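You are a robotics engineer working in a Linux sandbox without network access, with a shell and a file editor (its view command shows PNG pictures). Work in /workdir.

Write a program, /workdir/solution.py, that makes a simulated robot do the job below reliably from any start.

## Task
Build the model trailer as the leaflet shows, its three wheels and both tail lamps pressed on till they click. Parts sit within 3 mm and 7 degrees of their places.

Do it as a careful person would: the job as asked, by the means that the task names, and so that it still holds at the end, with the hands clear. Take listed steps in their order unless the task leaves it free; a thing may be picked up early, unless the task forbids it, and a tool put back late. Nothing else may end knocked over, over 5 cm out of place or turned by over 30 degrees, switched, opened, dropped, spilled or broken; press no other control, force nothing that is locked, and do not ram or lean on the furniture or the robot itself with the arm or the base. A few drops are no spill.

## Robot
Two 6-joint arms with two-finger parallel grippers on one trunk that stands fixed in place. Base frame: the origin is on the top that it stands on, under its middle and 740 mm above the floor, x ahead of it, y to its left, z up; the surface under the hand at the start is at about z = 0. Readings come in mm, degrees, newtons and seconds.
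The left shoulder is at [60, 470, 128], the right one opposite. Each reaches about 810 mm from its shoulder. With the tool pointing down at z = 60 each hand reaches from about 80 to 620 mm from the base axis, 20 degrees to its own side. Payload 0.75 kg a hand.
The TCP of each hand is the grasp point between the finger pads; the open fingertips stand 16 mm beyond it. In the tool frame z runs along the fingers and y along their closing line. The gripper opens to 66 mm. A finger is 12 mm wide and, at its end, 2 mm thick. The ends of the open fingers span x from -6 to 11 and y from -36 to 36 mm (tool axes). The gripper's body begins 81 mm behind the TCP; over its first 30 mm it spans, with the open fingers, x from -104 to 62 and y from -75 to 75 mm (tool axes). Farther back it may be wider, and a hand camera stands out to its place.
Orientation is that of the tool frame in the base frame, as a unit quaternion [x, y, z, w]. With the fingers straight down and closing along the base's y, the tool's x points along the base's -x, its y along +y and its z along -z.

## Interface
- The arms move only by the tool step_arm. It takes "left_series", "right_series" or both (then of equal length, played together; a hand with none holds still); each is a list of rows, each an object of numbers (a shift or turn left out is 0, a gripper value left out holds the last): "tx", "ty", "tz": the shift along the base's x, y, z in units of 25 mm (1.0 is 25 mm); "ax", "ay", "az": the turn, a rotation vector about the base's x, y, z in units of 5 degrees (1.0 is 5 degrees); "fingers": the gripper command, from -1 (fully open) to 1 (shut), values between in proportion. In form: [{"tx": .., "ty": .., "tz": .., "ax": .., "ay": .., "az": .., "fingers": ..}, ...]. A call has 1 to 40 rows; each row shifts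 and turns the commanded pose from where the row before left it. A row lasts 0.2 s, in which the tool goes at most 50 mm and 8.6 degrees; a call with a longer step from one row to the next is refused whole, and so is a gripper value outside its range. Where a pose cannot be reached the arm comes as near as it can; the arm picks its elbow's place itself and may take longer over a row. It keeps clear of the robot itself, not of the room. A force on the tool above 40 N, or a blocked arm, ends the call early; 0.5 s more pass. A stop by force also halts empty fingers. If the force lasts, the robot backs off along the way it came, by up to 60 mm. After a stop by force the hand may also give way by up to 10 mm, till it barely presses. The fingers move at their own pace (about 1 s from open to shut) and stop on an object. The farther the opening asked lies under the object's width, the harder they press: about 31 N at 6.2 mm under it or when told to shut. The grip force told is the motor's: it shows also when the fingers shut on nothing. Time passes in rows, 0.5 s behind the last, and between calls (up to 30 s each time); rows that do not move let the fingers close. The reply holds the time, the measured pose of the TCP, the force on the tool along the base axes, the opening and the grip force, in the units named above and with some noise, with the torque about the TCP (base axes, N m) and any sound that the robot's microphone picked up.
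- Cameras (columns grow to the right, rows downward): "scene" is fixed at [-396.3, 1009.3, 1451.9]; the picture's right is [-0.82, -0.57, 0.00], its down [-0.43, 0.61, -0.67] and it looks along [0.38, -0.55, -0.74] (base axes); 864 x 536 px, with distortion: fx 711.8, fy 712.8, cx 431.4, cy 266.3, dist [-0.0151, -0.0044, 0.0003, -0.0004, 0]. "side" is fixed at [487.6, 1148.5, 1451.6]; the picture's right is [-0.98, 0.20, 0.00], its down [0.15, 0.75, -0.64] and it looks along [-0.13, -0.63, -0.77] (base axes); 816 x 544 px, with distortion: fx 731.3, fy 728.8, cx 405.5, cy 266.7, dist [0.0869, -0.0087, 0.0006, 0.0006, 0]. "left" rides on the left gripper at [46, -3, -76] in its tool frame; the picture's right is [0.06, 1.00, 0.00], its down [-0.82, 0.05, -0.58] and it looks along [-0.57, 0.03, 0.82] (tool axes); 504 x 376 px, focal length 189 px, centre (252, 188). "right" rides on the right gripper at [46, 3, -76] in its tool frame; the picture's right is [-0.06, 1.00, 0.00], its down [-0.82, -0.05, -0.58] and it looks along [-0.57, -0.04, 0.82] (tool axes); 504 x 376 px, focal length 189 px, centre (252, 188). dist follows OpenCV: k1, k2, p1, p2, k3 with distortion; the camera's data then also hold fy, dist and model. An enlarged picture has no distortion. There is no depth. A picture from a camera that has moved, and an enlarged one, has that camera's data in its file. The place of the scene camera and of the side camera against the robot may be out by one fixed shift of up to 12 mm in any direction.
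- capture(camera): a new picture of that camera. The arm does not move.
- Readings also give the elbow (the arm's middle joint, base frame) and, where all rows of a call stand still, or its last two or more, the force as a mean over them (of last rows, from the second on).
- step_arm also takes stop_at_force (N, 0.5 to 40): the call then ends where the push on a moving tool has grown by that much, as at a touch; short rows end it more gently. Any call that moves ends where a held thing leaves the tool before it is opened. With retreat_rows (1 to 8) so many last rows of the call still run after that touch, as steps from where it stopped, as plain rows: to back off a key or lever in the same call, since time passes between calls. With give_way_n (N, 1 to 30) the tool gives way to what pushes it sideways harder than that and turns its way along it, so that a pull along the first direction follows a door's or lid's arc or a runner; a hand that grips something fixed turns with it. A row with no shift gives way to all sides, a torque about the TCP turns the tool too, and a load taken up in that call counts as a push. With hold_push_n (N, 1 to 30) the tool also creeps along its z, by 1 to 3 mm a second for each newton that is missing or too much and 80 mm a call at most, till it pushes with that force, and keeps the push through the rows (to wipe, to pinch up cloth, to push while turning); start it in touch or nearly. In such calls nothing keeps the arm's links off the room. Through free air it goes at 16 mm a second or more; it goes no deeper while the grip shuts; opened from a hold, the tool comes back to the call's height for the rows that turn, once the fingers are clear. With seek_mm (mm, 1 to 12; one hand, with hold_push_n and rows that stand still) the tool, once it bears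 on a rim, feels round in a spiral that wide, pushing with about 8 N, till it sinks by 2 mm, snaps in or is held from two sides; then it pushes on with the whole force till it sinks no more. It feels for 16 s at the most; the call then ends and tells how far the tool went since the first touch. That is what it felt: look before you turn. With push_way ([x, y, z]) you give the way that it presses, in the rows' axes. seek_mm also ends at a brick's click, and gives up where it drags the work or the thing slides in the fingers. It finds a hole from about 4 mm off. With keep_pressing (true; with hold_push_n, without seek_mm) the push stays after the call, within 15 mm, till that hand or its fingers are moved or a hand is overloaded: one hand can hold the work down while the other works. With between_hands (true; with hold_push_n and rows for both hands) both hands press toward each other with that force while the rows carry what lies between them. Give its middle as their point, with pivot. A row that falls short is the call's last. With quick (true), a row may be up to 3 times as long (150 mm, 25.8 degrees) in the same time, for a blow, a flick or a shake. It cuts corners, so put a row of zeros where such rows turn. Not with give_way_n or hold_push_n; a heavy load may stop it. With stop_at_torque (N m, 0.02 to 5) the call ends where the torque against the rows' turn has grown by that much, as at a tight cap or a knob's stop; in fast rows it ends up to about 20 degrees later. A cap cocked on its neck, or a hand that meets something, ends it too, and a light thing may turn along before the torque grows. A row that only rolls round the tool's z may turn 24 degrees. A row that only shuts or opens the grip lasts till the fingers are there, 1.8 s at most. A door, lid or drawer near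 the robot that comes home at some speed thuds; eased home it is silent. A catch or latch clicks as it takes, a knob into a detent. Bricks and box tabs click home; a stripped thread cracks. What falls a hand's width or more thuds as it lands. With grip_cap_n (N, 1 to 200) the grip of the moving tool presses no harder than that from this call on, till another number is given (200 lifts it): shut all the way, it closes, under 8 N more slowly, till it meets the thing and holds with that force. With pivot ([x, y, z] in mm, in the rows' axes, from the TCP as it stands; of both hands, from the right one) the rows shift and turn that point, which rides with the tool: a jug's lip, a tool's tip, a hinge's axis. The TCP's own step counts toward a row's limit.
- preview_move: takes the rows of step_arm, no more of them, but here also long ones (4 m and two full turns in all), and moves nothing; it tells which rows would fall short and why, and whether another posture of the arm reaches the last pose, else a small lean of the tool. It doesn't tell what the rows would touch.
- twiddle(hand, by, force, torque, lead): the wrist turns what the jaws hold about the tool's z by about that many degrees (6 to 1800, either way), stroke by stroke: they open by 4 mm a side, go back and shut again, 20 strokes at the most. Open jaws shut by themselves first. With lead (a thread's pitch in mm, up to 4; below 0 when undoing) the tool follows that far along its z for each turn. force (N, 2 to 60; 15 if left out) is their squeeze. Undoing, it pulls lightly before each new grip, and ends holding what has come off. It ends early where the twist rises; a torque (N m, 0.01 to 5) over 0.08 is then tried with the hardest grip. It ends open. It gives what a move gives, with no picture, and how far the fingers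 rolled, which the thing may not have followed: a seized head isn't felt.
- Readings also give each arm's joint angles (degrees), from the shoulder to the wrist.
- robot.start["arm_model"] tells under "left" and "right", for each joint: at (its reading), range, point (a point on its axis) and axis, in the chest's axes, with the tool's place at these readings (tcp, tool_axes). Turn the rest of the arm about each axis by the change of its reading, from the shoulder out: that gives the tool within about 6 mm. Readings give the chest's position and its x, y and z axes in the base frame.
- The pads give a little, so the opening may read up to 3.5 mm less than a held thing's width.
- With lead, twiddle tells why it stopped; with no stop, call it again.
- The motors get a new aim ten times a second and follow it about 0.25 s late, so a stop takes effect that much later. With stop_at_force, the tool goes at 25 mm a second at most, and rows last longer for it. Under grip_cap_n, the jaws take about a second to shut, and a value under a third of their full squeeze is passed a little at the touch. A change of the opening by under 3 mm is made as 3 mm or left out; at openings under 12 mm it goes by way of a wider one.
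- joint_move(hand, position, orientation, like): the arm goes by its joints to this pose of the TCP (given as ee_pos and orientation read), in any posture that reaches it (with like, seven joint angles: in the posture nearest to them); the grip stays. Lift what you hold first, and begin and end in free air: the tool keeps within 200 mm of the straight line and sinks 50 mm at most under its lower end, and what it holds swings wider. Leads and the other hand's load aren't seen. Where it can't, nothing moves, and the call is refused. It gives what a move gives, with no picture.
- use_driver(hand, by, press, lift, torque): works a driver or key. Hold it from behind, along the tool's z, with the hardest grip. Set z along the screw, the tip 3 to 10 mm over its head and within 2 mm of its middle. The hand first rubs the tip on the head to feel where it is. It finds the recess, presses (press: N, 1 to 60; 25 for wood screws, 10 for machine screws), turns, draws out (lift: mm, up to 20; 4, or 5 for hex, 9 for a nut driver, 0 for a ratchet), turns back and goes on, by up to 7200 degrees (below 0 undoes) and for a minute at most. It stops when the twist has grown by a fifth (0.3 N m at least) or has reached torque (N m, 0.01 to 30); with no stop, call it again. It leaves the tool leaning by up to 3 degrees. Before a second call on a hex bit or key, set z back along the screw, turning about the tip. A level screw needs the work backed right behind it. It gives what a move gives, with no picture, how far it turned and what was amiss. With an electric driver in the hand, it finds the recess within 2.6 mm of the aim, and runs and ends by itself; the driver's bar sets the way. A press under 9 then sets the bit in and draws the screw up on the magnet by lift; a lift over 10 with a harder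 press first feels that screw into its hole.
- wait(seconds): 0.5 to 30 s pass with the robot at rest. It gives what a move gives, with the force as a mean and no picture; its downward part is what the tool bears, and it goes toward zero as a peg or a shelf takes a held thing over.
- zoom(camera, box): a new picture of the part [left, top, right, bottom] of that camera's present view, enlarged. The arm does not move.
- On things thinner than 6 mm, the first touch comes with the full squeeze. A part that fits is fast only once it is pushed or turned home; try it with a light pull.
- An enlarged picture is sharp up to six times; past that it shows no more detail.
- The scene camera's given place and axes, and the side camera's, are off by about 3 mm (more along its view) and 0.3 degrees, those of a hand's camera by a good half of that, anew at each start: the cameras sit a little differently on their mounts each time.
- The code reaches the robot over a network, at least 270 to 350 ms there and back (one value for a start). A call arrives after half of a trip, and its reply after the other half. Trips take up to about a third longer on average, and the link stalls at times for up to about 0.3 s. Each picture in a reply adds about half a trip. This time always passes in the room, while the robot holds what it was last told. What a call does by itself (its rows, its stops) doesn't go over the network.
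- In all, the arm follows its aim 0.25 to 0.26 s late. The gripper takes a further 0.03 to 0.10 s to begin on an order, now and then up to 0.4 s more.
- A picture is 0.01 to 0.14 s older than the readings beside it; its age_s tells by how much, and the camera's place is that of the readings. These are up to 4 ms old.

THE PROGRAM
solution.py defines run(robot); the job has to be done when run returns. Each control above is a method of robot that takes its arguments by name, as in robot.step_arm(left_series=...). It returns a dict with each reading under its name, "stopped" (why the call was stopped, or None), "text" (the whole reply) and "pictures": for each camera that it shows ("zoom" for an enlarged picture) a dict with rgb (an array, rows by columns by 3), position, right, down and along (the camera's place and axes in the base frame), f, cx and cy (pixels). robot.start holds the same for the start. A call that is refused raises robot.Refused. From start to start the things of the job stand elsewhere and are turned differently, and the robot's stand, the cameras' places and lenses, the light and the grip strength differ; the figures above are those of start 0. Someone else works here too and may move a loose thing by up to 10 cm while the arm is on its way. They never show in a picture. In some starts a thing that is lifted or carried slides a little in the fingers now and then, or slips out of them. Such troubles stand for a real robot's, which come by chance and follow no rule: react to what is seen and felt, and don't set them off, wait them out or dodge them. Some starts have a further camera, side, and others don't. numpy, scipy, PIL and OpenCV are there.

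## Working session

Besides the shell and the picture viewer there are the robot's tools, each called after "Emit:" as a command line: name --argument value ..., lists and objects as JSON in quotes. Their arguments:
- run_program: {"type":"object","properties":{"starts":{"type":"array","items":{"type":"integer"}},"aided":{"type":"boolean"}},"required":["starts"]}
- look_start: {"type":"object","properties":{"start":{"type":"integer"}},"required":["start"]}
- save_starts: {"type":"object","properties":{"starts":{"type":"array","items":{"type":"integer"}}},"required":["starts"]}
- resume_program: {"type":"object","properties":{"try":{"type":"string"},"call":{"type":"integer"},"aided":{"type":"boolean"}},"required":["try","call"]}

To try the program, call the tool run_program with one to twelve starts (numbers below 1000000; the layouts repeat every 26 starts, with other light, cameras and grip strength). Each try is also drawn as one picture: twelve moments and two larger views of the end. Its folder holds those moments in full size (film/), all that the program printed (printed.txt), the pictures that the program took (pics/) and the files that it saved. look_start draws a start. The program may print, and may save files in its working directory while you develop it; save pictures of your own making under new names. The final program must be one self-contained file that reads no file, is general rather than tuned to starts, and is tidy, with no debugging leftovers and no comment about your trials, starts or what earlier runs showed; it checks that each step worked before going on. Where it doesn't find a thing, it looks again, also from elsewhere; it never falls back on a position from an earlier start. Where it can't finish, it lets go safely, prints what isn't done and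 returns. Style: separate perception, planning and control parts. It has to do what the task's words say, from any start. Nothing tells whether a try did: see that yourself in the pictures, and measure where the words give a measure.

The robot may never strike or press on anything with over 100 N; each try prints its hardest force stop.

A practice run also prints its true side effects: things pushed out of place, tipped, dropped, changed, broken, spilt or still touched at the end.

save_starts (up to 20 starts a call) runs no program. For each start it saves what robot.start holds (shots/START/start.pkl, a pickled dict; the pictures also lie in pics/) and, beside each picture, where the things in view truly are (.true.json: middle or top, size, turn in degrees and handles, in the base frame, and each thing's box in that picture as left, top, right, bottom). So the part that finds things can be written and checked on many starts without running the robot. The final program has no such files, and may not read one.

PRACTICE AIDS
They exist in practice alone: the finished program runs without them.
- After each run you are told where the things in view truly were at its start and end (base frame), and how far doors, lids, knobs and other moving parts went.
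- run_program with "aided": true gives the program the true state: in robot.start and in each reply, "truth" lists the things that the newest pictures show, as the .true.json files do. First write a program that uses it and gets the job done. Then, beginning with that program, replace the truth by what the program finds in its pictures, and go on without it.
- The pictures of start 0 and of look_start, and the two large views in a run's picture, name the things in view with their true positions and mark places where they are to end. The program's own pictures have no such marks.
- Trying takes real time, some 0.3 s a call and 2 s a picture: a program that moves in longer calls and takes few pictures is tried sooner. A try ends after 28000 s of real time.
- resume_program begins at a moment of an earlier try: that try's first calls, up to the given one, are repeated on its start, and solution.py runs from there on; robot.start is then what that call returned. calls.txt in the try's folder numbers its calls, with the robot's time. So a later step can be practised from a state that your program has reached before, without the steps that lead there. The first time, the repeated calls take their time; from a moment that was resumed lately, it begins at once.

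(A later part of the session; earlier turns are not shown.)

```bash
cd /workdir && cat src/00_head.py src/05_kin.py src/10_shape.py src/12_models.py src/14_parts.py
```

```text
"""Builds the model trailer with two soft arms, guided by their hand cameras.

The file has five parts: geometry, the shapes of the things, perception, control
of the arms, and planning with the steps of the leaflet. Lengths are in mm and
angles in degrees; a pose is a 4 x 4 matrix.
"""
import copy
import itertools

import cv2
import numpy as np
from scipy.spatial.distance import cdist
from scipy.spatial.transform import Rotation

cv2.setNumThreads(1)

# =============================================================================
# Geometry
# =============================================================================

RAD = np.pi / 180
X, Y, Z = np.eye(3)


def unit(v):
    v = np.asarray(v, float)
    return v / np.maximum(np.linalg.norm(v, axis=-1, keepdims=True), 1e-12)


def norm(v):
    return float(np.linalg.norm(v))


def wrap(angle, period=360):
    return (angle + period / 2) % period - period / 2


def pose(rotation=None, position=(0, 0, 0)):
    T = np.eye(4)
    if rotation is not None:
        T[:3, :3] = rotation
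    T[:3, 3] = position
    return T


def shift(x=0., y=0., z=0.):
    return pose(None, (x, y, z))


def turn(rotvec):
    return pose(cv2.Rodrigues(np.asarray(rotvec, float) * RAD)[0])


def rot_x(angle):
    return turn(X * angle)


def rot_y(angle):
    return turn(Y * angle)


def rot_z(angle):
    return turn(Z * angle)


def inv(T):
    return pose(T[:3, :3].T, -T[:3, :3].T @ T[:3, 3])


def apply(T, points):
    return np.asarray(points, float) @ T[:3, :3].T + T[:3, 3]


def yaw_of(T):
    return np.arctan2(T[1, 0], T[0, 0]) / RAD


def angle_between(a, b):
    return np.arccos(np.clip(unit(a) @ unit(b), -1, 1)) / RAD


def nudged(T, step):
    """T shifted by step[:3] and turned about its own origin by step[3:] (outer axes)."""
    return pose(turn(step[3:])[:3, :3] @ T[:3, :3], T[:3, 3] + step[:3])


def difference(A, B):
    """The step that nudges pose A to pose B."""
    rotvec = Rotation.from_matrix(B[:3, :3] @ A[:3, :3].T).as_rotvec(degrees=True)
    return np.concatenate([B[:3, 3] - A[:3, 3], rotvec])


def aligning(a, b):
    """The shortest turn that takes direction a to direction b."""
    axis = np.cross(unit(a), unit(b))
    if norm(axis) < 1e-9:
        axis = np.cross(a, X if abs(unit(a)[0]) < 0.9 else Y)
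    return turn(unit(axis) * angle_between(a, b))


def level(T, z=0.):
    """T set upright on a surface at height z."""
    return shift(T[0, 3], T[1, 3], z) @ rot_z(yaw_of(T))


# =============================================================================
# The arm's build
# =============================================================================

JOINT_AXES = (Z, Y, Y, Z, Y, Z)
LINKS = [shift(*p) for p in ((0, 0, 0), (59.55, 0, 300), (0, 0, 300), (0, 0, 0), (0, 0, 0), (0, 0, 199.7))]
# The joints' ranges, less the stretched elbow and the straight wrist.
JOINT_RANGES = np.array([(-170, 170), (-100, 66), (30, 172), (-170, 170), (12, 122), (-171, 171)])


def chain(shoulder, q):
    """The tool's pose at these joint angles, with each joint's place and axis."""
    T, places, axes = shift(*shoulder), [], []
    for angle, axis, link in zip(q, JOINT_AXES, LINKS):
        places.append(T[:3, 3])
        axes.append(T[:3, :3] @ axis)
        T = T @ turn(axis * angle) @ link
    return T, np.array(places), np.array(axes)


def joints_for(shoulder, T):
    """The joint angles that give this tool pose, or come nearest to it."""
    wrist = apply(T, -LINKS[5][:3, 3]) - shoulder
    upper, fore = norm(LINKS[1][:3, 3]), LINKS[2][2, 3]
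    crank = np.arcsin(LINKS[1][0, 3] / upper)
    bend = np.arccos(np.clip((wrist @ wrist - upper ** 2 - fore ** 2) / (2 * upper * fore), -1, 0.99))
    lean = np.arctan2(norm(wrist[:2]), wrist[2]) - np.arctan2(fore * np.sin(bend), upper + fore * np.cos(bend))
    q = np.array([np.arctan2(wrist[1], wrist[0]), lean - crank, bend + crank]) / RAD
    M = (rot_z(q[0]) @ rot_y(q[1] + q[2])).T @ T
    hand = np.arctan2(M[1, 2], M[0, 2]), np.arccos(np.clip(M[2, 2], -1, 1)), np.arctan2(M[2, 1], -M[2, 0])
    return np.concatenate([q, np.array(hand) / RAD])


def leeway(q):
    """How far the joints are from the ends of their ranges."""
    return min((q - JOINT_RANGES[:, 0]).min(), (JOINT_RANGES[:, 1] - q).min())


def joint_loads(shoulder, q, force=np.zeros(3)):
    """The torques (N m) of the arm's weight on its joints, and those that a force of the tool takes."""
    T, places, axes = chain(shoulder, q)

    def torques(point, load, count=6):
        return (np.cross(point - places, load) * axes).sum(1) / 1000 * (np.arange(6) < count)

    weight = (torques(apply(T, -110 * Z), -8.8 * Z) + torques(places[2:4].mean(0), -6.4 * Z, 3)
              + torques((places[1] + 2 * places[2]) / 3, -7.8 * Z, 2))
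    return weight, torques(apply(T, 10 * Z), force)


# =============================================================================
# Shapes: convex solids, which hide things and collide, and points on their edges
# =============================================================================

CORNER, LIMB, GROOVE, PAINT = range(4)
SLABS = 5
FAR = 1e4


class Shape:
    """A rigid thing. Each solid is the cut of five slabs; each edge point holds its
    place, its tangent, the normals of its two faces, its rounding and its kind."""

    def __init__(self, spacing=2.):
        self.spacing = spacing
        self.edges = np.zeros((0, 15))
        self.normals = np.zeros((0, SLABS, 3))
        self.bounds = np.zeros((0, SLABS, 2))

    def solid(self, normals, bounds, T=np.eye(4)):
        spare = SLABS - len(normals)
        normals = np.array(list(normals) + [Z] * spare, float) @ T[:3, :3].T
        bounds = np.array(list(bounds) + [(-FAR, FAR)] * spare, float)
        self.normals = np.concatenate([self.normals, [normals]])
        self.bounds = np.concatenate([self.bounds, [bounds + (normals @ T[:3, 3])[:, None]]])

    def points(self, places, tangents, faces_a, faces_b, rounding, kind, T, weight=1.):
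        count = len(places)
        axes = [np.broadcast_to(v, (count, 3)) @ T[:3, :3].T for v in (tangents, faces_a, faces_b)]
        rows = np.hstack([apply(T, places), *axes, np.tile([rounding, kind, weight], (count, 1))])
        self.edges = np.vstack([self.edges, rows])

    def line(self, a, b, face_a, face_b, rounding=0., kind=CORNER, T=np.eye(4), weight=1.):
        a, b = np.array(a, float), np.array(b, float)
        count = max(1, int(round(norm(b - a) / self.spacing - 0.6)))
        places = a + (np.arange(count)[:, None] + 1) / (count + 1) * (b - a)
        if kind == CORNER:
            places = places - rounding * (np.array(face_a) + face_b)
        self.points(places, unit(b - a), face_a, face_b, rounding, kind, T, weight)

    def box_edges(self, lo, hi, rounding=0.5, skip="", T=np.eye(4), weight=1.):
        """The edges of a box, but for those of the faces named in skip, as in "-z +x"."""
        ends = np.array([lo, hi], float)
        for along in range(3):
            i, j = (along + 1) % 3, (along + 2) % 3
            for si, sj in itertools.product((0, 1), repeat=2):
                if "-+"[si] + "xyz"[i] in skip or "-+"[sj] + "xyz"[j] in skip:
                    continue
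                a, b = ends.copy()
                a[i] = b[i] = ends[si, i]
                a[j] = b[j] = ends[sj, j]
                self.line(a, b, np.eye(3)[i] * (2 * si - 1), np.eye(3)[j] * (2 * sj - 1),
                          rounding, T=T, weight=weight)

    def block(self, lo, hi, T=np.eye(4)):
        self.solid(np.eye(3), zip(lo, hi), T)

    def box(self, lo, hi, rounding=0.5, skip="", T=np.eye(4), weight=1.):
        self.block(lo, hi, T)
        self.box_edges(lo, hi, rounding, skip, T, weight)

    def pocket(self, outer, inner, z0, z1, T=np.eye(4)):
        """Four walls round a rectangle; outer and inner are half sizes."""
        (ox, oy), (ix, iy) = outer, inner
        self.box_edges((-ox, -oy, z0), (ox, oy, z1), 0.7, T=T)
        for half in (T, T @ rot_z(180)):
            self.block((ix, -oy, z0), (ox, oy, z1), half)
            self.block((-ox, iy, z0), (ox, oy, z1), half)
            for z, face, rounding in ((z1, Z, 0.5), (z0 + 0.1, -Z, 0.3)):
                self.line((ix, -iy, z), (ix, iy, z), face, -X, rounding, T=half)
                self.line((-ix, iy, z), (ix, iy, z), face, -Y, rounding, T=half)

    def ring(self, radius, z, face=1, wall=1, rounding=0., kind=CORNER, T=np.eye(4), weight=1.):
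        """A circle round z between a flat face (1 up, -1 down) and a wall (1 outer, -1 inner)."""
        count = max(10, int(2 * np.pi * radius / self.spacing))
        angles = np.arange(count) * 2 * np.pi / count
        out = np.stack([np.cos(angles), np.sin(angles), 0 * angles], 1)
        places = out * (radius - wall * rounding) + Z * (z - face * rounding)
        second = face * Z if kind == PAINT else wall * out
        self.points(places, np.cross(Z, out), face * Z, second, rounding, kind, T, weight)

    def drum(self, radius, z0, z1, T=np.eye(4)):
        sides = [rot_z(45 * k)[:3, 0] for k in range(4)]
        self.solid(sides + [Z], [(-0.93 * radius, 0.93 * radius)] * 4 + [(z0, z1)], T)

    def rod(self, radius, z0, z1, T=np.eye(4), weight=1.):
        """A cylinder round z, with its two outlines."""
        self.drum(radius, z0, z1, T)
        for a, b in ((z0, z1), (z1, z0)):
            self.line(Z * a, Z * b, X, Y, radius, LIMB, T, weight)

    def add(self, other, T=np.eye(4), edges=True):
        R = T[:3, :3]
        for normals, bounds in zip(other.normals, other.bounds):
            self.solid(normals, bounds, T)
        if edges:
            e = other.edges
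            moved = [apply(T, e[:, :3])] + [e[:, k:k + 3] @ R.T for k in (3, 6, 9)] + [e[:, 12:]]
            self.edges = np.vstack([self.edges, np.hstack(moved)])
        return self

    def surface(self):
        """The places of the edge points on the surface."""
        e = self.edges[self.edges[:, 13] == CORNER]
        return e[:, :3] + e[:, 12:13] * (e[:, 6:9] + e[:, 9:12])

    def outline(self, eye):
        """The edge points that face an eye: their rows, places and outward directions."""
        e = self.edges
        place, tangent, a, b, kind = e[:, :3], e[:, 3:6], e[:, 6:9], e[:, 9:12], e[:, 13]
        rounding = e[:, 12:13]
        to_eye = eye - place
        sight = unit(to_eye)
        see_a, see_b = (a * sight).sum(1) > 0.03, (b * sight).sum(1) > 0.03
        out = unit(np.cross(tangent, sight))
        limb = kind == LIMB
        out[~limb & ((out * (a + b)).sum(1) < 0)] *= -1
        across = to_eye - tangent * (to_eye * tangent).sum(1, keepdims=True)
        sine = np.minimum(rounding / np.linalg.norm(across, axis=1, keepdims=True), 0.9)
        grazing = np.sqrt(1 - sine ** 2) * out + sine * unit(across)
        crease = see_a & see_b & ~limb
        places = place + rounding * np.where(crease[:, None], unit(a + b), grazing)
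        rows = np.flatnonzero((see_a | see_b | limb) & (np.abs((tangent * sight).sum(1)) < 0.97))
        return rows, places[rows], out[rows], crease[rows]

    def hides(self, eye, points, grow=0., slack=0.4):
        """Whether a solid, grown by so much, lies between the eye and each point."""
        if not len(points) or not len(self.normals):
            return np.zeros(len(points), bool)
        rays = (points - eye).astype(np.float32)
        limit = 1 - slack / np.linalg.norm(rays, axis=1)
        enter = np.zeros((len(self.normals), len(rays)), np.float32)
        leave = np.tile(limit, (len(self.normals), 1))
        for k in range(SLABS):
            normals = self.normals[:, k]
            rate = normals.astype(np.float32) @ rays.T
            rate[np.abs(rate) < 1e-6] = 1e-6
            lo, hi = ((self.bounds[:, k, side] + g - normals @ eye).astype(np.float32)[:, None] / rate
                      for side, g in ((0, -grow), (1, grow)))
            enter = np.maximum(enter, np.minimum(lo, hi))
            leave = np.minimum(leave, np.maximum(lo, hi))
        return (enter < leave).any(0)

    def clearance(self, points):
        """About how far each point lies outside the shape; below 0 inside."""
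        along = np.einsum("mkc,nc->nmk", self.normals, points)
        return np.maximum(self.bounds[..., 0] - along, along - self.bounds[..., 1]).max(2).min(1)


def mirrors(sx=(1, -1), sy=(1, -1)):
    return [np.diag([a, b, 1., 1.]) for a in sx for b in sy]


# The chassis frame lies on the table under the middle of the four posts, with x to the rear.
DECK = 47.
AXLE = shift(8, 0, 28)


def chassis_shape():
    s = Shape(2.5)
    s.box((-114, -48, 41), (96, 48, DECK), 0.7)
    for y in range(-30, 31, 10):
        s.line((-68, y, DECK + 0.1), (68, y, DECK + 0.1), Z, Z, kind=GROOVE)
    s.pocket((25.5, 17.5), (22.5, 14.5), DECK, 53)
    for M in mirrors():
        s.box((70, 38, DECK), (80, 48, 79), 0.5, "-x -y", M)
        for a, b in ((-5, -2.4), (2.4, 5)):
            s.box((64, 43 + a, DECK), (70, 43 + b, 79), 0.4, "+x", M)
            s.box((75 + a, 32, DECK), (75 + b, 38, 79), 0.4, "+y", M)
        s.rod(2.4, 79, 90, M @ shift(75, 43))
        s.box((33, 48, 41), (45, 74, 45), 0.6, "-y", shift(8) @ M)
        s.rod(2.4, 45, 53, shift(8) @ M @ shift(39, 64))
    for M in mirrors(sx=(1,)):
        s.pocket((10.5, 17.5), (7.5, 15), DECK, 57, M @ shift(-99, 30.5))
        s.box((-7, 0, -7), (7, 53.8, 7), 1.2, "-y", AXLE @ M)
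        s.box((87, 32, DECK), (91, 40, 55), 0.5, "", M)
        for x in (82, -100):
            s.rod(2.5, 2, 41, M @ shift(x, 34))
            s.ring(6, 2, T=M @ shift(x, 34))
    s.box_edges((-13, -13, DECK), (13, 13, 57), 1.0, "-y +y", shift(-99))
    s.ring(10.35, 57, 1, -1, 0.3, T=shift(-99))
    s.block((-13, -13, DECK), (13, 13, 56.7), shift(-99))
    s.box((-191, -6, 35), (-114, 6, 45), 1., "+x -x")
    s.box((-152, -8, 31), (-136, 8, 46.8), 1.2)
    s.ring(6, 2, T=shift(-178))
    s.block((-210, -6, 33), (-191, 6, 54))
    return s


TIP = 16.2


def finger_corners(back):
    """The corners of a finger's cross section, so far behind its tip."""
    x0, x1, y0, y1 = -2 - 0.37 * back, 8.1 + 0.19 * back, 0.1 * back, 1.56 + 0.46 * back
    return np.array([(x, y, TIP - back) for x, y in ((x1, y0), (x1, y1), (x0, y1), (x0, y0))])


def finger_shape(side):
    """One finger in the tool frame, with its tip on the middle plane."""
    s = Shape(1.5)
    M = np.diag([1., side, 1., 1.])
    tip, root = finger_corners(0), finger_corners(20)
    faces = unit(np.cross(root - tip, np.roll(tip, -1, 0) - tip))
    s.solid(list(faces) + [Z], [(-FAR, n @ p) for n, p in zip(faces, tip)] + [(-60, TIP)], M)
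    s.block((-20, 6, -56), (28, 26, -42), M)
    for k in range(4):
        s.line(tip[k], root[k], faces[k - 1], faces[k], T=M)
        s.line(tip[k - 1], tip[k], faces[k - 1], Z, T=M, weight=2)
    return s


def hand_shape():
    """The gripper's rail, its bracket and the wrist."""
    s = Shape()
    s.block((-25, -75, -112), (25, 75, -81))
    s.block((-104, -30, -140), (0, 30, -85))
    s.block((-35, -35, -230), (35, 35, -112))
    return s


CHASSIS = chassis_shape()
FINGERS = {side: finger_shape(side) for side in (1, -1)}
HAND = hand_shape()


# =============================================================================
# The loose parts. Each frame lies in the middle of the underside; a wheel's lies
# in the middle of the tyre, with the stub pointing down.
# =============================================================================

def rounded(length, width, height, rounding, spacing=1.2):
    s = Shape(spacing)
    lo, hi = np.array([-length / 2, -width / 2, 0]), np.array([length / 2, width / 2, height])
    s.box_edges(lo, hi, rounding)
    s.block(lo + 0.25 * rounding, hi - 0.25 * rounding)
    return s


def wheel_shape():
    s = Shape(1.5)
    s.rod(26.2, -9.3, 9.3, weight=0.5)
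    for face, rim in ((1, 13.4), (-1, 14)):
        s.ring(26.2, face * 9.5, face, 1, 0.5, weight=0.5)
        s.ring(rim, face * 10.1, face, kind=PAINT)
    s.rod(2, -20, -10, weight=2)
    s.ring(2, -21, -1, 1, 0.5)
    return s


def mudguard_shape():
    s = Shape(1.5)
    s.box((-18, -12, 14), (18, 12, 18), 0.1, "-x +x")
    top, foot = np.array([18, 0, 18]), np.array([32.3, 0, 4])
    slope = unit(foot - top)
    for M in mirrors(sy=(1,)):
        s.box((32.3, -12, 0), (46, 12, 4), 0.2, "-x", M)
        s.ring(2.95, 4, 1, -1, 0.1, T=M @ shift(39))
        s.box((0, -12, -4), (norm(foot - top), 12, 0), 0.1, "-x +x",
              M @ pose(np.array([slope, Y, np.cross(slope, Y)]).T, top))
        s.line(top - 12 * Y, top + 12 * Y, Z, np.cross(slope, Y), T=M)
    return s


def can_shape():
    s = rounded(14, 29, 34.4, 3)
    s.box((-1.3, -8.7, 37.4), (1.3, 8.7, 39.5), 0.7, weight=0.5)
    return s


def bottle_shape():
    s = Shape(1.2)
    s.rod(10, 1, 25)
    s.drum(7, 0, 31)
    s.ring(10, 0, -1, 1, 1)
    s.ring(10, 33, 1, 1, 8.6)
    s.rod(2.9, 33, 37)
    s.ring(2.9, 38, 1, 1, 0.3)
    return s


def rack_shape():
    s = Shape(2.5)
    for M in mirrors():
        s.box((-6, -6, 0), (6, 6, 8), 0.7, "-x -y", M @ shift(75, 43))
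        s.ring(3, 8, 1, -1, 0.2, T=M @ shift(75, 43))
        s.box((29, 25.5, 8), (39, 29, 13), 0.5, "", M, 0.5)
        s.box((35.5, 10, 8), (39, 20, 13), 0.5, "", M, 0.5)
    for y in (-43, 43):
        s.box((-69, y - 5, 0), (69, y + 5, 8), 0.8, "-x +x")
    for x in (-75, -34, 0, 34, 75):
        s.box((x - 5, -38, 0), (x + 5, 38, 8), 0.8, "-y +y")
    return s


def board_shape(length):
    s = Shape(1.5)
    s.box((-length / 2, -2, 0), (length / 2, 2, 32), 0.8)
    s.edges[np.abs(s.edges[:, 4]) > 0.9, 14] = 8
    return s


class Kind:
    """A sort of part. Its colour holds the ranges of hue, saturation and brightness; a plain part
    hardly differs in colour from what it lies on. A grip is a point between the fingertips, the
    closing axis and the width there. The part stays put with one of its ups pointing upward."""

    def __init__(self, name, shape, colour, grips, ups=(Z,), turns=2, plain=False):
        self.name, self.shape, self.colour, self.grips, self.plain = name, shape, colour, grips, plain
        self.symmetries = [rot_z(360 * k / turns) for k in range(turns)]
        self.round = turns > 2
        self.points = shape.surface()
        self.middle = (self.points.min(0) + self.points.max(0)) / 2
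        self.radius = np.linalg.norm(self.points - self.middle, axis=1).max()
        self.rests = [shift(z=-(self.points @ up).min()) @ aligning(up, Z) for up in ups]


WOOD = (22, 48), (0.2, 0.9), (0.3, 9)
WHEEL = Kind("wheel", wheel_shape(), ((-180, 180), (0, 0.3), (0, 0.42)),
             [((0, 0, 2), Y, 52.4), ((18, 0, 0), Z, 20)], (X, -Z), 24)
MUDGUARD = Kind("mudguard", mudguard_shape(), ((60, 130), (0.12, 0.9), (0.1, 9)), [((0, 0, 16), Y, 24)], (Z, Y, -Z))
LAMP = Kind("tail lamp", rounded(12, 18, 14.5, 2), ((20, 45), (0.75, 9), (0.1, 9)), [((0, 0, 8), Y, 18)], (Z, X, Y))
CHEST = Kind("tool chest", rounded(44, 28, 24, 2.6), ((45, 65), (0.6, 9), (0.1, 9)),
             [((0, 0, 15), Y, 28), ((0, 0, 15), X, 44)], (Z, Y, X))
CAN = Kind("jerry can", can_shape(), ((-20, 18), (0.4, 9), (0.1, 9)), [((0, 0, 25), Y, 29), ((0, 0, 25), X, 14)], (Z, X, Y))
BOTTLE = Kind("gas bottle", bottle_shape(), ((-170, -100), (0.25, 9), (0.1, 9)), [((0, 0, 20), Y, 20)], (Z, X), 24)
LONG_BOARD = Kind("long board", board_shape(139), WOOD, [((0, 0, 22), Y, 4)], (Z, Y), plain=True)
SHORT_BOARD = Kind("short board", board_shape(75), WOOD, [((0, 0, 22), Y, 4)], (Z, Y), plain=True)
RACK = Kind("roof rack", rack_shape(), ((-180, 180), (0, 0.2), (0.3, 9)), [((0, 0, 4), X, 10)], plain=True)
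TENT = Kind("tent case", rounded(70, 50, 20, 4.3), ((30, 60), (0.15, 0.7), (0.3, 9)), [((0, 0, 11), Y, 50)], plain=True)
KINDS = (WHEEL, MUDGUARD, LAMP, CHEST, CAN, BOTTLE, RACK, TENT, LONG_BOARD, SHORT_BOARD)
```

```bash
cd /workdir && cat src/20_vision.py src/25_calib.py src/28_detect.py src/30_eyes.py
```

```text
# =============================================================================
# Perception: fitting shapes to the edges in pictures
# =============================================================================

# Brightness and two colour differences, which count more because they hold less grain.
TONES = np.array([[1 / 3, 1 / 3, 1 / 3], [1, 0, -1], [0.6, -1.2, 0.6]], np.float32)


class View:
    """A picture with its camera; T is the camera's pose in the frame that poses are fitted in."""

    def __init__(self, picture):
        self.rgb = np.asarray(picture["rgb"])
        self.height, self.width = self.rgb.shape[:2]
        self.f = float(picture["f"])
        self.focal = np.array([self.f, picture.get("fy", self.f)])
        self.centre = np.array([picture["cx"], picture["cy"]]) - 0.5
        self.dist = list(picture.get("dist", (0, 0)))[:2]
        axes = np.array([picture[k] for k in ("right", "down", "along")]).T
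        self.given = pose(Rotation.from_matrix(axes).as_matrix(), picture["position"])
        self.T = self.given
        self.screens = []
        self.cast = [0.08 + 0.07j]
        self.smooth = cv2.GaussianBlur(self.rgb.astype(np.float32), (0, 0), 0.7)
        self.tones = cv2.transform(self.smooth, TONES)

    def moved(self, T, screens=None):
        """The same picture with its camera at another pose. Screens are the (shape, pose, margin)
        of things that block the view."""
        view = copy.copy(self)
        view.T = T
        view.screens = self.screens if screens is None else list(screens)
        return view

    def project(self, points):
        local = (np.asarray(points, float) - self.T[:3, 3]) @ self.T[:3, :3]
        plane = local[..., :2] / np.maximum(local[..., 2:], 1e-3)
        if self.dist[0]:
            r2 = np.minimum((plane ** 2).sum(-1, keepdims=True), 1)
            plane = plane * (1 + self.dist[0] * r2 + self.dist[1] * r2 ** 2)
        return self.centre + self.focal * plane

    def ray(self, pixels):
        plane = (np.asarray(pixels, float) - self.centre) / self.focal
        plane = plane / (1 + self.dist[0] * (plane ** 2).sum(-1, keepdims=True))
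        return np.concatenate([plane, np.ones_like(plane[..., :1])], -1) @ self.T[:3, :3].T

    def on_level(self, pixels, z):
        rays = self.ray(pixels)
        return self.T[:3, 3] + rays * (z - self.T[2, 3]) / np.minimum(rays[..., 2:], -1e-3)

    def scale(self, point):
        """Pixels per mm at this point."""
        return self.f / max((point - self.T[:3, 3]) @ self.T[:3, 2], 1.)

    def shows(self, pixels, margin=3):
        return ((pixels > margin) & (pixels < np.array([self.width, self.height]) - 1 - margin)).all(-1)


def sample(image, pixels):
    """The image at an array (n, m, 2) of pixel places."""
    return cv2.remap(image, pixels.astype(np.float32), None, cv2.INTER_LINEAR, borderMode=cv2.BORDER_REPLICATE)


class Outline:
    """The edge points of a shape that one view should show, in the shape's own frame."""

    def __init__(self, shape, T, view, screens=(), most=900):
        eye = apply(inv(T), view.T[:3, 3])
        rows, places, out, crease = shape.outline(eye)
        keep = np.flatnonzero(view.shows(view.project(apply(T, places))))
        for other, U, grow in view.screens + list(screens):
            to_other = inv(U) @ T
            keep = keep[~other.hides(apply(to_other, eye), apply(to_other, places[keep]), grow)]
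        keep = keep[np.linspace(0, len(keep) - 1, min(len(keep), most)).astype(int)]
        keep = keep[~shape.hides(eye, places[keep] + 0.6 * unit(eye - places[keep]), -0.35)]
        self.view = view
        self.places, self.out, self.crease = places[keep], out[keep], crease[keep]
        edges = shape.edges[rows[keep]]
        self.rows = rows[keep]
        self.tangents, self.kinds, self.weights = edges[:, 3:6], edges[:, 13], edges[:, 14]

    def pixels(self, T):
        """Where the points lie in the picture, and the outward normals there."""
        project = self.view.project
        pixels = project(apply(T, self.places))
        along = unit(project(apply(T, self.places + 0.1 * self.tangents)) - pixels)
        normals = along[:, ::-1] * (1, -1)
        outward = project(apply(T, self.places + 0.1 * self.out)) - pixels
        normals[(normals * outward).sum(1) < 0] *= -1
        return pixels, normals

    def measure(self, T, reach):
        """Finds the few best edges within reach (pixels) across each point."""
        self.origin, self.normals = pixels, normals = self.pixels(T)
        steps = np.arange(-int(reach) - 3, int(reach) + 4)
        line = pixels[:, None] + steps[:, None] * normals[:, None]
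        side = 1.5 * normals[:, None, ::-1] * (1, -1)
        before, middle, after = (sample(self.view.tones, line + k * side) for k in (-1, 0, 1))
        profile = (before + middle + after) / 3
        across = np.sqrt(((profile[:, 3:-1] - profile[:, 1:-3]) ** 2).sum(2)) / 2
        lengthwise = np.sqrt(((after - before)[:, 2:-2] ** 2).sum(2)) / 3
        response = across - 0.7 * lengthwise
        grey = profile[..., 0]
        valley = (np.minimum(grey[:, 4:], grey[:, :-4]) + (grey[:, 4:] + grey[:, :-4]) / 2) / 2 - grey[:, 2:-2]
        grooves = self.kinds == GROOVE
        response[grooves] = 0.6 * valley[grooves]
        left, mid, right = response[:, :-2], response[:, 1:-1], response[:, 2:]
        peaks = np.where((mid >= left) & (mid > right), 100 * mid / (grey[:, 3:-3] + 25), 0)
        best = np.argsort(-peaks, axis=1)[:, :4]
        fine = np.clip((left - right) / (2 * np.minimum(left + right - 2 * mid, -1e-6)), -0.5, 0.5)
        self.offsets = steps[3:-3][best] + np.take_along_axis(fine, best, 1)
        strength = np.maximum(np.take_along_axis(peaks, best, 1), 0)
        self.merits = strength ** 2 / (strength ** 2 + 1.5 ** 2) * np.sqrt(strength / (strength[:, :1] + 1e-6))

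    def match(self, T, spread):
        """For each point: how far off its likeliest edge lies, and how much that counts."""
        moved = ((self.view.project(apply(T, self.places)) - self.origin) * self.normals).sum(1)
        errors = self.offsets - moved[:, None]
        odds = self.merits * np.exp(-0.5 * (errors / spread) ** 2)
        total = odds.sum(1)
        return (odds * errors).sum(1) / (total + 1e-9), total / (total + 0.25) * 1.25

    def slopes(self, T):
        """Pixels across each point per mm of shift and per degree of turn of the shape."""
        camera = self.view.T
        world = apply(T, self.places)
        local = (world - camera[:3, 3]) @ camera[:3, :3]
        depth = local[:, 2:]
        pull = np.hstack([self.normals, -(self.normals * local[:, :2]).sum(1, keepdims=True) / depth])
        pull = (pull * self.view.f / depth) @ camera[:3, :3].T
        return np.hstack([pull, np.cross(world - T[:3, 3], pull) * RAD])


class Fit:
    """A fitted pose, the share of its visible edges that were found, and its certainty."""

    def __init__(self, T, support=0., count=0, information=np.zeros((6, 6)), outlines=()):
        self.T, self.support, self.count = T, support, count
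        self.information, self.outlines = information, outlines


def certainty(mm, degrees, axes=np.eye(4)):
    """The information matrix of a pose that may be off by so much along and about these axes."""
    sigma = np.concatenate([np.broadcast_to(mm, 3), np.broadcast_to(degrees, 3)]).astype(float)
    R = np.kron(np.eye(2), axes[:3, :3])
    return R @ np.diag(sigma ** -2) @ R.T


def fit_shape(shape, start, views, prior, reach=2., screens=(), anchor=None):
    """Moves a shape from start onto the edges that lie within reach (mm) in the views.
    prior is the certainty that holds it to the anchor pose (by default to start)."""
    T = start
    anchor = start if anchor is None else anchor
    result = Fit(start)
    for mm in [reach, 0.4 * reach, 0.4] if reach > 2.2 else [reach, 0.4]:
        outlines = [o for o in (Outline(shape, T, view, screens) for view in views) if len(o.places) > 3]
        if not outlines:
            return Fit(start)
        spans = []
        for o in outlines:
            distance = np.median((apply(T, o.places) - o.view.T[:3, 3]) @ o.view.T[:3, 2])
            scale = o.view.f / distance
            spans.append((max(1.2, 0.6 * mm * scale), max(0.7, 0.15 * scale)))
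            o.measure(T, min(40, 2.2 * spans[-1][0] + 1))
        for stage in np.linspace(0, 1, 6):
            information, pull, found, weight = np.zeros((6, 6)), np.zeros(6), 0., 0.
            for o, (wide, narrow) in zip(outlines, spans):
                spread = max(narrow, wide * 0.4 ** stage)
                errors, trust = o.match(T, spread)
                slopes = o.slopes(T)
                weighted = slopes.T * (trust * o.weights / (2 * spread) ** 2)
                information += weighted @ slopes
                pull += weighted @ errors
                counts = o.weights * np.where(o.crease & (o.kinds == CORNER), 0.3, 1)
                found += trust @ counts
                weight += counts.sum()
            T = nudged(T, np.linalg.solve(information + prior, pull + prior @ difference(T, anchor)))
        result = Fit(T, found / weight, sum(len(o.places) for o in outlines), information, outlines)
    return result


def direction_bins(normals):
    return np.round(np.arctan2(normals[:, 1], normals[:, 0]) * 8 / np.pi).astype(int) % 8


def edge_maps(rgb, blur):
    """For eight directions, how near (within blur pixels) each pixel is to an edge across it."""
    shrink = min(1., 1.5 / blur)
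    tones = cv2.transform(100 * np.log(rgb + 25), TONES)
    if shrink < 1:
        tones = cv2.resize(tones, None, fx=shrink, fy=shrink, interpolation=cv2.INTER_AREA)
    gx, gy = (cv2.Sobel(tones, cv2.CV_32F, *order, scale=1 / 8) for order in ((1, 0), (0, 1)))
    xx, xy, yy = (cv2.transform(m, np.ones((1, 3), np.float32)) for m in (gx * gx, gx * gy, gy * gy))
    maps = []
    for angle in np.arange(8) * np.pi / 8:
        c, s = float(np.cos(angle)), float(np.sin(angle))
        power = np.maximum(c * c * xx + 2 * c * s * xy + s * s * yy, 0)
        clean = power / (power + 12 * np.maximum(xx + yy - power, 0) + 6)
        near = cv2.GaussianBlur(clean, (0, 0), 0.8)
        maps.append(near - 0.5 * cv2.blur(clean, (13, 13)))
    return np.stack(maps), shrink


def search_shape(shape, poses, view, shifts, blur, screens=(), best=3, most=250):
    """Tries each pose at each shift (mm) against the view; gives the best few with their scores."""
    maps, shrink = edge_maps(view.smooth, blur)
    found = []
    for T in poses:
        outline = Outline(shape, T, view, screens, most)
        if len(outline.places) < 8:
            continue
        bins = direction_bins(outline.pixels(T)[1])
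        pixels = view.project(apply(T, outline.places) + shifts[:, None])
        inside = view.shows(pixels, 1 / shrink)
        cells = np.where(inside[..., None], (pixels + 0.5) * shrink, 0).astype(int)
        weights = outline.weights * np.where(outline.crease, 0.3, 1)
        scores = (maps[bins, cells[..., 1], cells[..., 0]] * inside) @ weights / weights.sum()
        found.append((scores.max(), shift(*shifts[scores.argmax()]) @ T))
    return sorted(found, key=lambda f: -f[0])[:best]


def grid(reach, step, axes=(X, Y)):
    """Shifts on a square grid, within reach of no shift."""
    ticks = np.arange(-int(reach / step), int(reach / step) + 1) * step
    cells = np.array(list(itertools.product(ticks, repeat=len(axes)))) @ np.array(axes)
    return cells[np.linalg.norm(cells, axis=1) <= reach + 1e-6]


# =============================================================================
# Perception: where the hands and their cameras truly are
# =============================================================================

class Calibration:
    """The errors of an arm's readings: the offsets of its joints, and how far its base, its
    fingers and its camera sit off their given places."""

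    JOINTS, BASE, TOOL, CAMERA = slice(0, 6), slice(6, 12), slice(12, 15), slice(15, 18)
    SPREAD = np.array([1, 0.6, 0.8, 3, 2, 5] + [2, 2, 2, 0.5, 0.5, 0.01] + [1.2, 1.2, 1] + [0.2, 0.2, 0.1])

    def __init__(self, shoulder, given_mount):
        self.shoulder, self.given_mount = shoulder, given_mount
        self.camera_shift = np.zeros(3)
        self.set(np.zeros(len(self.SPREAD)))

    def set(self, errors):
        self.errors = errors.copy()
        self.base = nudged(shift(*self.shoulder), errors[self.BASE])
        self.mount = nudged(self.given_mount, np.concatenate([self.camera_shift, errors[self.CAMERA]]))

    def tool(self, q):
        return self.base @ chain(np.zeros(3), q + self.errors[self.JOINTS])[0] @ shift(*self.errors[self.TOOL])

    def joints(self, T):
        flange = inv(self.base) @ T @ shift(*-self.errors[self.TOOL])
        return joints_for(np.zeros(3), flange) - self.errors[self.JOINTS]

    def tool_in(self, view):
        """The true pose of the tool when the hand camera took this view."""
        return self.tool(joints_for(self.shoulder, view.given @ inv(self.given_mount)))

    def fit_fingers(self, finger_views):
        """Finds the camera's place on the hand from (view, opening) pairs of the fingers."""
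        views = {side: [view.moved(shift(0, -side * gap / 2) @ self.given_mount, ()) for view, gap in finger_views]
                 for side in FINGERS}
        prior = certainty(3, 0.02)
        T = np.eye(4)
        for reach in (4, 1.5, 1):
            fits = [fit_shape(FINGERS[side], T, views[side], prior, reach) for side in FINGERS]
            total = prior + sum(f.information for f in fits)
            T = nudged(T, np.linalg.solve(total, sum(f.information @ difference(T, f.T) for f in fits)))
        if min(f.support for f in fits) < 0.6:
            return False
        self.camera_shift = -T[:3, 3]
        self.set(self.errors)
        return True


def calibrate(sightings, chassis):
    """Finds the errors that make all sightings show one level chassis. A sighting holds a
    calibration, a view and the chassis' fit in it. Gives the chassis and each sighting's misfit."""
    calibrations = list(dict.fromkeys(c for c, _, _ in sightings))
    floor = np.diag([0.15] * 3 + [0.03] * 3) ** 2
    weights = [np.linalg.cholesky(np.linalg.inv(np.linalg.inv(f.information) + floor)).T for _, _, f in sightings]
    count = 6 * len(sightings)

    def placed(x):
        return nudged(chassis, np.array([x[0], x[1], 0, 0, 0, x[2]]))

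    def misfits(x):
        for c, errors in zip(calibrations, np.split(x[3:], len(calibrations))):
            c.set(errors)
        seen = [w @ difference(placed(x), c.tool_in(view) @ c.mount @ inv(view.T) @ f.T)
                for w, (c, view, f) in zip(weights, sightings)]
        return np.concatenate(seen + [c.errors / c.SPREAD for c in calibrations])

    x = np.concatenate([np.zeros(3)] + [c.errors for c in calibrations])
    for robust in (1e3, 4, 2):
        now = misfits(x)
        slopes = np.array([(misfits(x + step) - now) / 1e-3 for step in 1e-3 * np.eye(len(x))])
        trust = np.ones(len(now))
        trust[:count] = 1 / (1 + (now[:count] / robust) ** 2)
        x = x - np.linalg.solve(slopes * trust @ slopes.T, slopes * trust @ now)
    return placed(x), np.linalg.norm(misfits(x)[:count].reshape(-1, 6), axis=1)


# =============================================================================
# Perception: telling the parts in a picture
# =============================================================================

# The heights of the table, of a tray and of the battens on it.
LEVELS = np.array([0., 6., 14.])


def colour_mask(view, colour):
    """The pixels of this colour, judged against the grey of the table."""
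    red, green, blue = cv2.split(np.log(view.smooth + 8))
    chroma = red - (green + blue) / 2 + 0.866j * (green - blue)
    light = np.exp((red + green + blue) / 3)
    bright = np.percentile(light[::4, ::4], 85)
    grey = chroma[(np.abs(chroma - 0.1) < 0.2) & (light > 0.6 * bright)]
    if len(grey) > 0.03 * light.size:
        view.cast[0] = np.median(grey.real) + 1j * np.median(grey.imag)
    chroma = chroma - view.cast[0]
    values = np.angle(chroma, deg=True), np.abs(chroma), light / bright
    return np.all([(lo <= v) & (v <= hi) for v, (lo, hi) in zip(values, colour)], axis=0).astype(np.uint8)


def blob_places(kind, view):
    """The places of the patches that have a part's colour and about its size."""
    mask = cv2.morphologyEx(colour_mask(view, kind.colour), cv2.MORPH_OPEN, np.ones((3, 3), np.uint8))
    _, _, stats, centres = cv2.connectedComponentsWithStats(mask)
    places = []
    for (_, _, width, height, area), centre in zip(stats[1:], centres[1:]):
        place = view.on_level(centre, 4 + apply(kind.rests[0], kind.middle)[2])
        size = kind.radius * view.scale(place)
        if 0.25 < area / size ** 2 < 4 and max(width, height) < 3 * size:
            places.append((place, None))
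    return places


def outline_places(kind, view, most=4, cell=1.5):
    """The places and yaws at which the picture, seen from straight above, has a part's outline."""
    corners = view.on_level([(0, 0), (view.width, 0), (0, view.height), (view.width, view.height)], 0)[:, :2]
    lo, hi = np.maximum(corners.min(0), (0, -620)), np.minimum(corners.max(0), (620, 620))
    cells = np.stack(np.meshgrid(*(np.arange(a, b, cell) for a, b in zip(lo, hi)), 0), -1)[:, :, 0]
    pad = int(kind.radius / cell) + 2
    found = []
    for rest in kind.rests:
        rest = shift(*-apply(rest, kind.middle)[:2]) @ rest
        rows, points, out, _ = kind.shape.outline(apply(inv(rest), 1e4 * Z))
        points, out, weights = apply(rest, points), out @ rest[:3, :3].T, kind.shape.edges[rows, 14]
        keep = (np.arange(len(rows)) % (len(rows) // 120 + 1) == 0) | (weights > 1)
        height = LEVELS[1] + np.median(points[:, 2])
        pixels = view.project(cells + height * Z)
        maps = edge_maps(sample(view.smooth, pixels), 1.5)[0] * view.shows(pixels)
        maps = np.pad(maps, ((0, 0), (pad, pad), (pad, pad)))
        best, yaws = np.zeros((2, *cells.shape[:2]), np.float32)
        for yaw in np.arange(0, 180, 2.):
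            R = rot_z(yaw)[:2, :3]
            total = np.zeros_like(best)
            for (x, y), k, w in zip(np.round(points[keep] @ R.T / cell).astype(int) + pad,
                                    direction_bins(out[keep] @ R.T), weights[keep] / weights[keep].sum()):
                total += np.float32(w) * maps[k, y:y + best.shape[0], x:x + best.shape[1]]
            yaws[total > best] = yaw
            best = np.maximum(best, total)
        best *= sample(cv2.dilate(colour_mask(view, kind.colour), None), pixels)
        peaks = (best == cv2.dilate(best, np.ones((25, 25), np.uint8))) & (best > 0.08)
        found += [(best[y, x], cells[y, x] + height * Z, rot_z(yaws[y, x]) @ rest) for y, x in np.argwhere(peaks)]
    return [(place, lie) for _, place, lie in sorted(found, key=lambda f: -f[0])[:most]]


def likeness(kind, fit):
    """From 0 to 1, how well edges and colour bear out a fit."""
    inside, outside = [], []
    for o in fit.outlines:
        pixels, normals = o.pixels(fit.T)
        step = normals * max(1.5, o.view.scale(fit.T[:3, 3]))
        mask = colour_mask(o.view, kind.colour)
        inner, outer = (sample(mask, (pixels + k * step)[None])[0] for k in (-1, 1.5))
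        clear = ~kind.shape.hides(apply(inv(fit.T), o.view.T[:3, 3]), o.places + 1.5 * o.out, slack=-200)
        inside += list(inner[clear])
        outside += list(outer[clear])
    if not inside:
        return 0.
    spill = 0 if kind.plain else max(0, np.mean(outside) - 0.15)
    return fit.support * min(1, np.mean(inside) + 0.3) * (1 - spill)


def fit_resting(kind, start, views, reach=3., screens=()):
    """Fits a part that lies on the table or a tray, or that leans on something."""
    fit = fit_shape(kind.shape, start, views, certainty((20, 20, 4), (0.05, 0.05, 20)), reach, screens)
    bottom = apply(fit.T, kind.points)[:, 2].min()
    lift = LEVELS[np.abs(LEVELS - bottom).argmin()] - bottom
    sight = apply(fit.T, kind.middle) - views[0].T[:3, 3]
    flat = fit_shape(kind.shape, shift(*sight * lift / sight[2]) @ fit.T, views,
                     certainty((20, 20, 0.4), (0.05, 0.05, 20)), 1, screens)
    if flat.support > 0.9:
        return flat
    leaning = fit_shape(kind.shape, fit.T, views, certainty((20, 20, 3), (6, 6, 20)), 3, screens)
    return leaning if leaning.support > flat.support + 0.1 else flat


def identify(kind, view, place, lie=None, reach=10., screens=()):
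    """The best fit of a part whose middle is near a place, lying about so or else in any way."""
    step = min(15, 2 / kind.radius / RAD)
    if lie is None:
        lies = [rot_z(yaw) @ rest for rest in kind.rests
                for yaw in np.arange(0, 360 if abs(rest[2, 2]) < 0.5 else 1 if kind.round else 180, step)]
    else:
        lies = [rot_z(yaw) @ lie for yaw in step * np.arange(-2, 3)]
    poses = []
    for T in lies:
        middle = apply(T, kind.middle)
        height = 4 + middle[2] - apply(T, kind.points)[:, 2].min()
        sight = place - view.T[:3, 3]
        spot = place + (sight * (height - place[2]) / sight[2] if lie is None else 0)
        poses.append(shift(*(spot - middle)[:2], height - middle[2]) @ T)
    found = search_shape(kind.shape, poses, view, grid(reach, 1.5), max(1.5, 1.5 * view.scale(place)), screens, 40, 150)
    starts = []
    for _, T in found:
        if len(starts) < 5 and all(norm(difference(T, U)[3:]) > 2.5 * step for U in starts):
            starts.append(T)
    fits = [fit_resting(kind, T, [view], 3, screens) for T in starts]
    return max(((likeness(kind, f), f) for f in fits), key=lambda f: f[0], default=(0., Fit(poses[0])))


# =============================================================================
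# Perception: looking for the chassis and the parts with the hand cameras
# =============================================================================

def hand_screens(tool, gap):
    """The parts of a hand that may stand between a camera and a thing."""
    return [(FINGERS[side], tool @ shift(0, side * gap / 2), 1.2) for side in FINGERS] + [(HAND, tool, 2)]


def look(arm, points, margin=8.):
    """An enlarged picture of the hand camera that holds these points, with a margin in pixels."""
    camera = arm.lens.moved(arm.tool @ arm.calibration.mount)
    size = np.array([camera.width, camera.height], float)
    pixels = np.clip(camera.project(points), 0, size)
    half = size * np.clip(((np.ptp(pixels, axis=0) + 2 * margin) / size).max(), 1 / 6, 1) / 2
    middle = np.clip((pixels.min(0) + pixels.max(0)) / 2, half, size - half)
    box = np.round(np.concatenate([middle - half, middle + half])).tolist()
    view = View(arm.rig.call("zoom", camera=arm.name, box=box)["pictures"]["zoom"])
    arm.q = joints_for(arm.shoulder, view.given @ inv(arm.calibration.given_mount))
    screens = hand_screens(arm.tool, arm.gap) + hand_screens(arm.other.tool, arm.other.gap)
    return view.moved(arm.tool @ arm.calibration.mount, screens)


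def search_chassis(trailer, view, centre, reach, yaws, prior):
    """The best fit of the chassis, with its middle within reach of centre, at one of these yaws."""
    poses = [shift(*centre[:2]) @ rot_z(yaw) @ shift(57) for yaw in yaws]
    scale = view.f / norm(view.T[:3, 3] - (*centre[:2], DECK))
    found = search_shape(trailer, poses, view, grid(reach, 5), max(1.5, 3.5 * scale), best=6)
    return max((fit_shape(trailer, T, [view], prior, 6) for _, T in found), key=lambda f: f.support, default=Fit(poses[0]))
```

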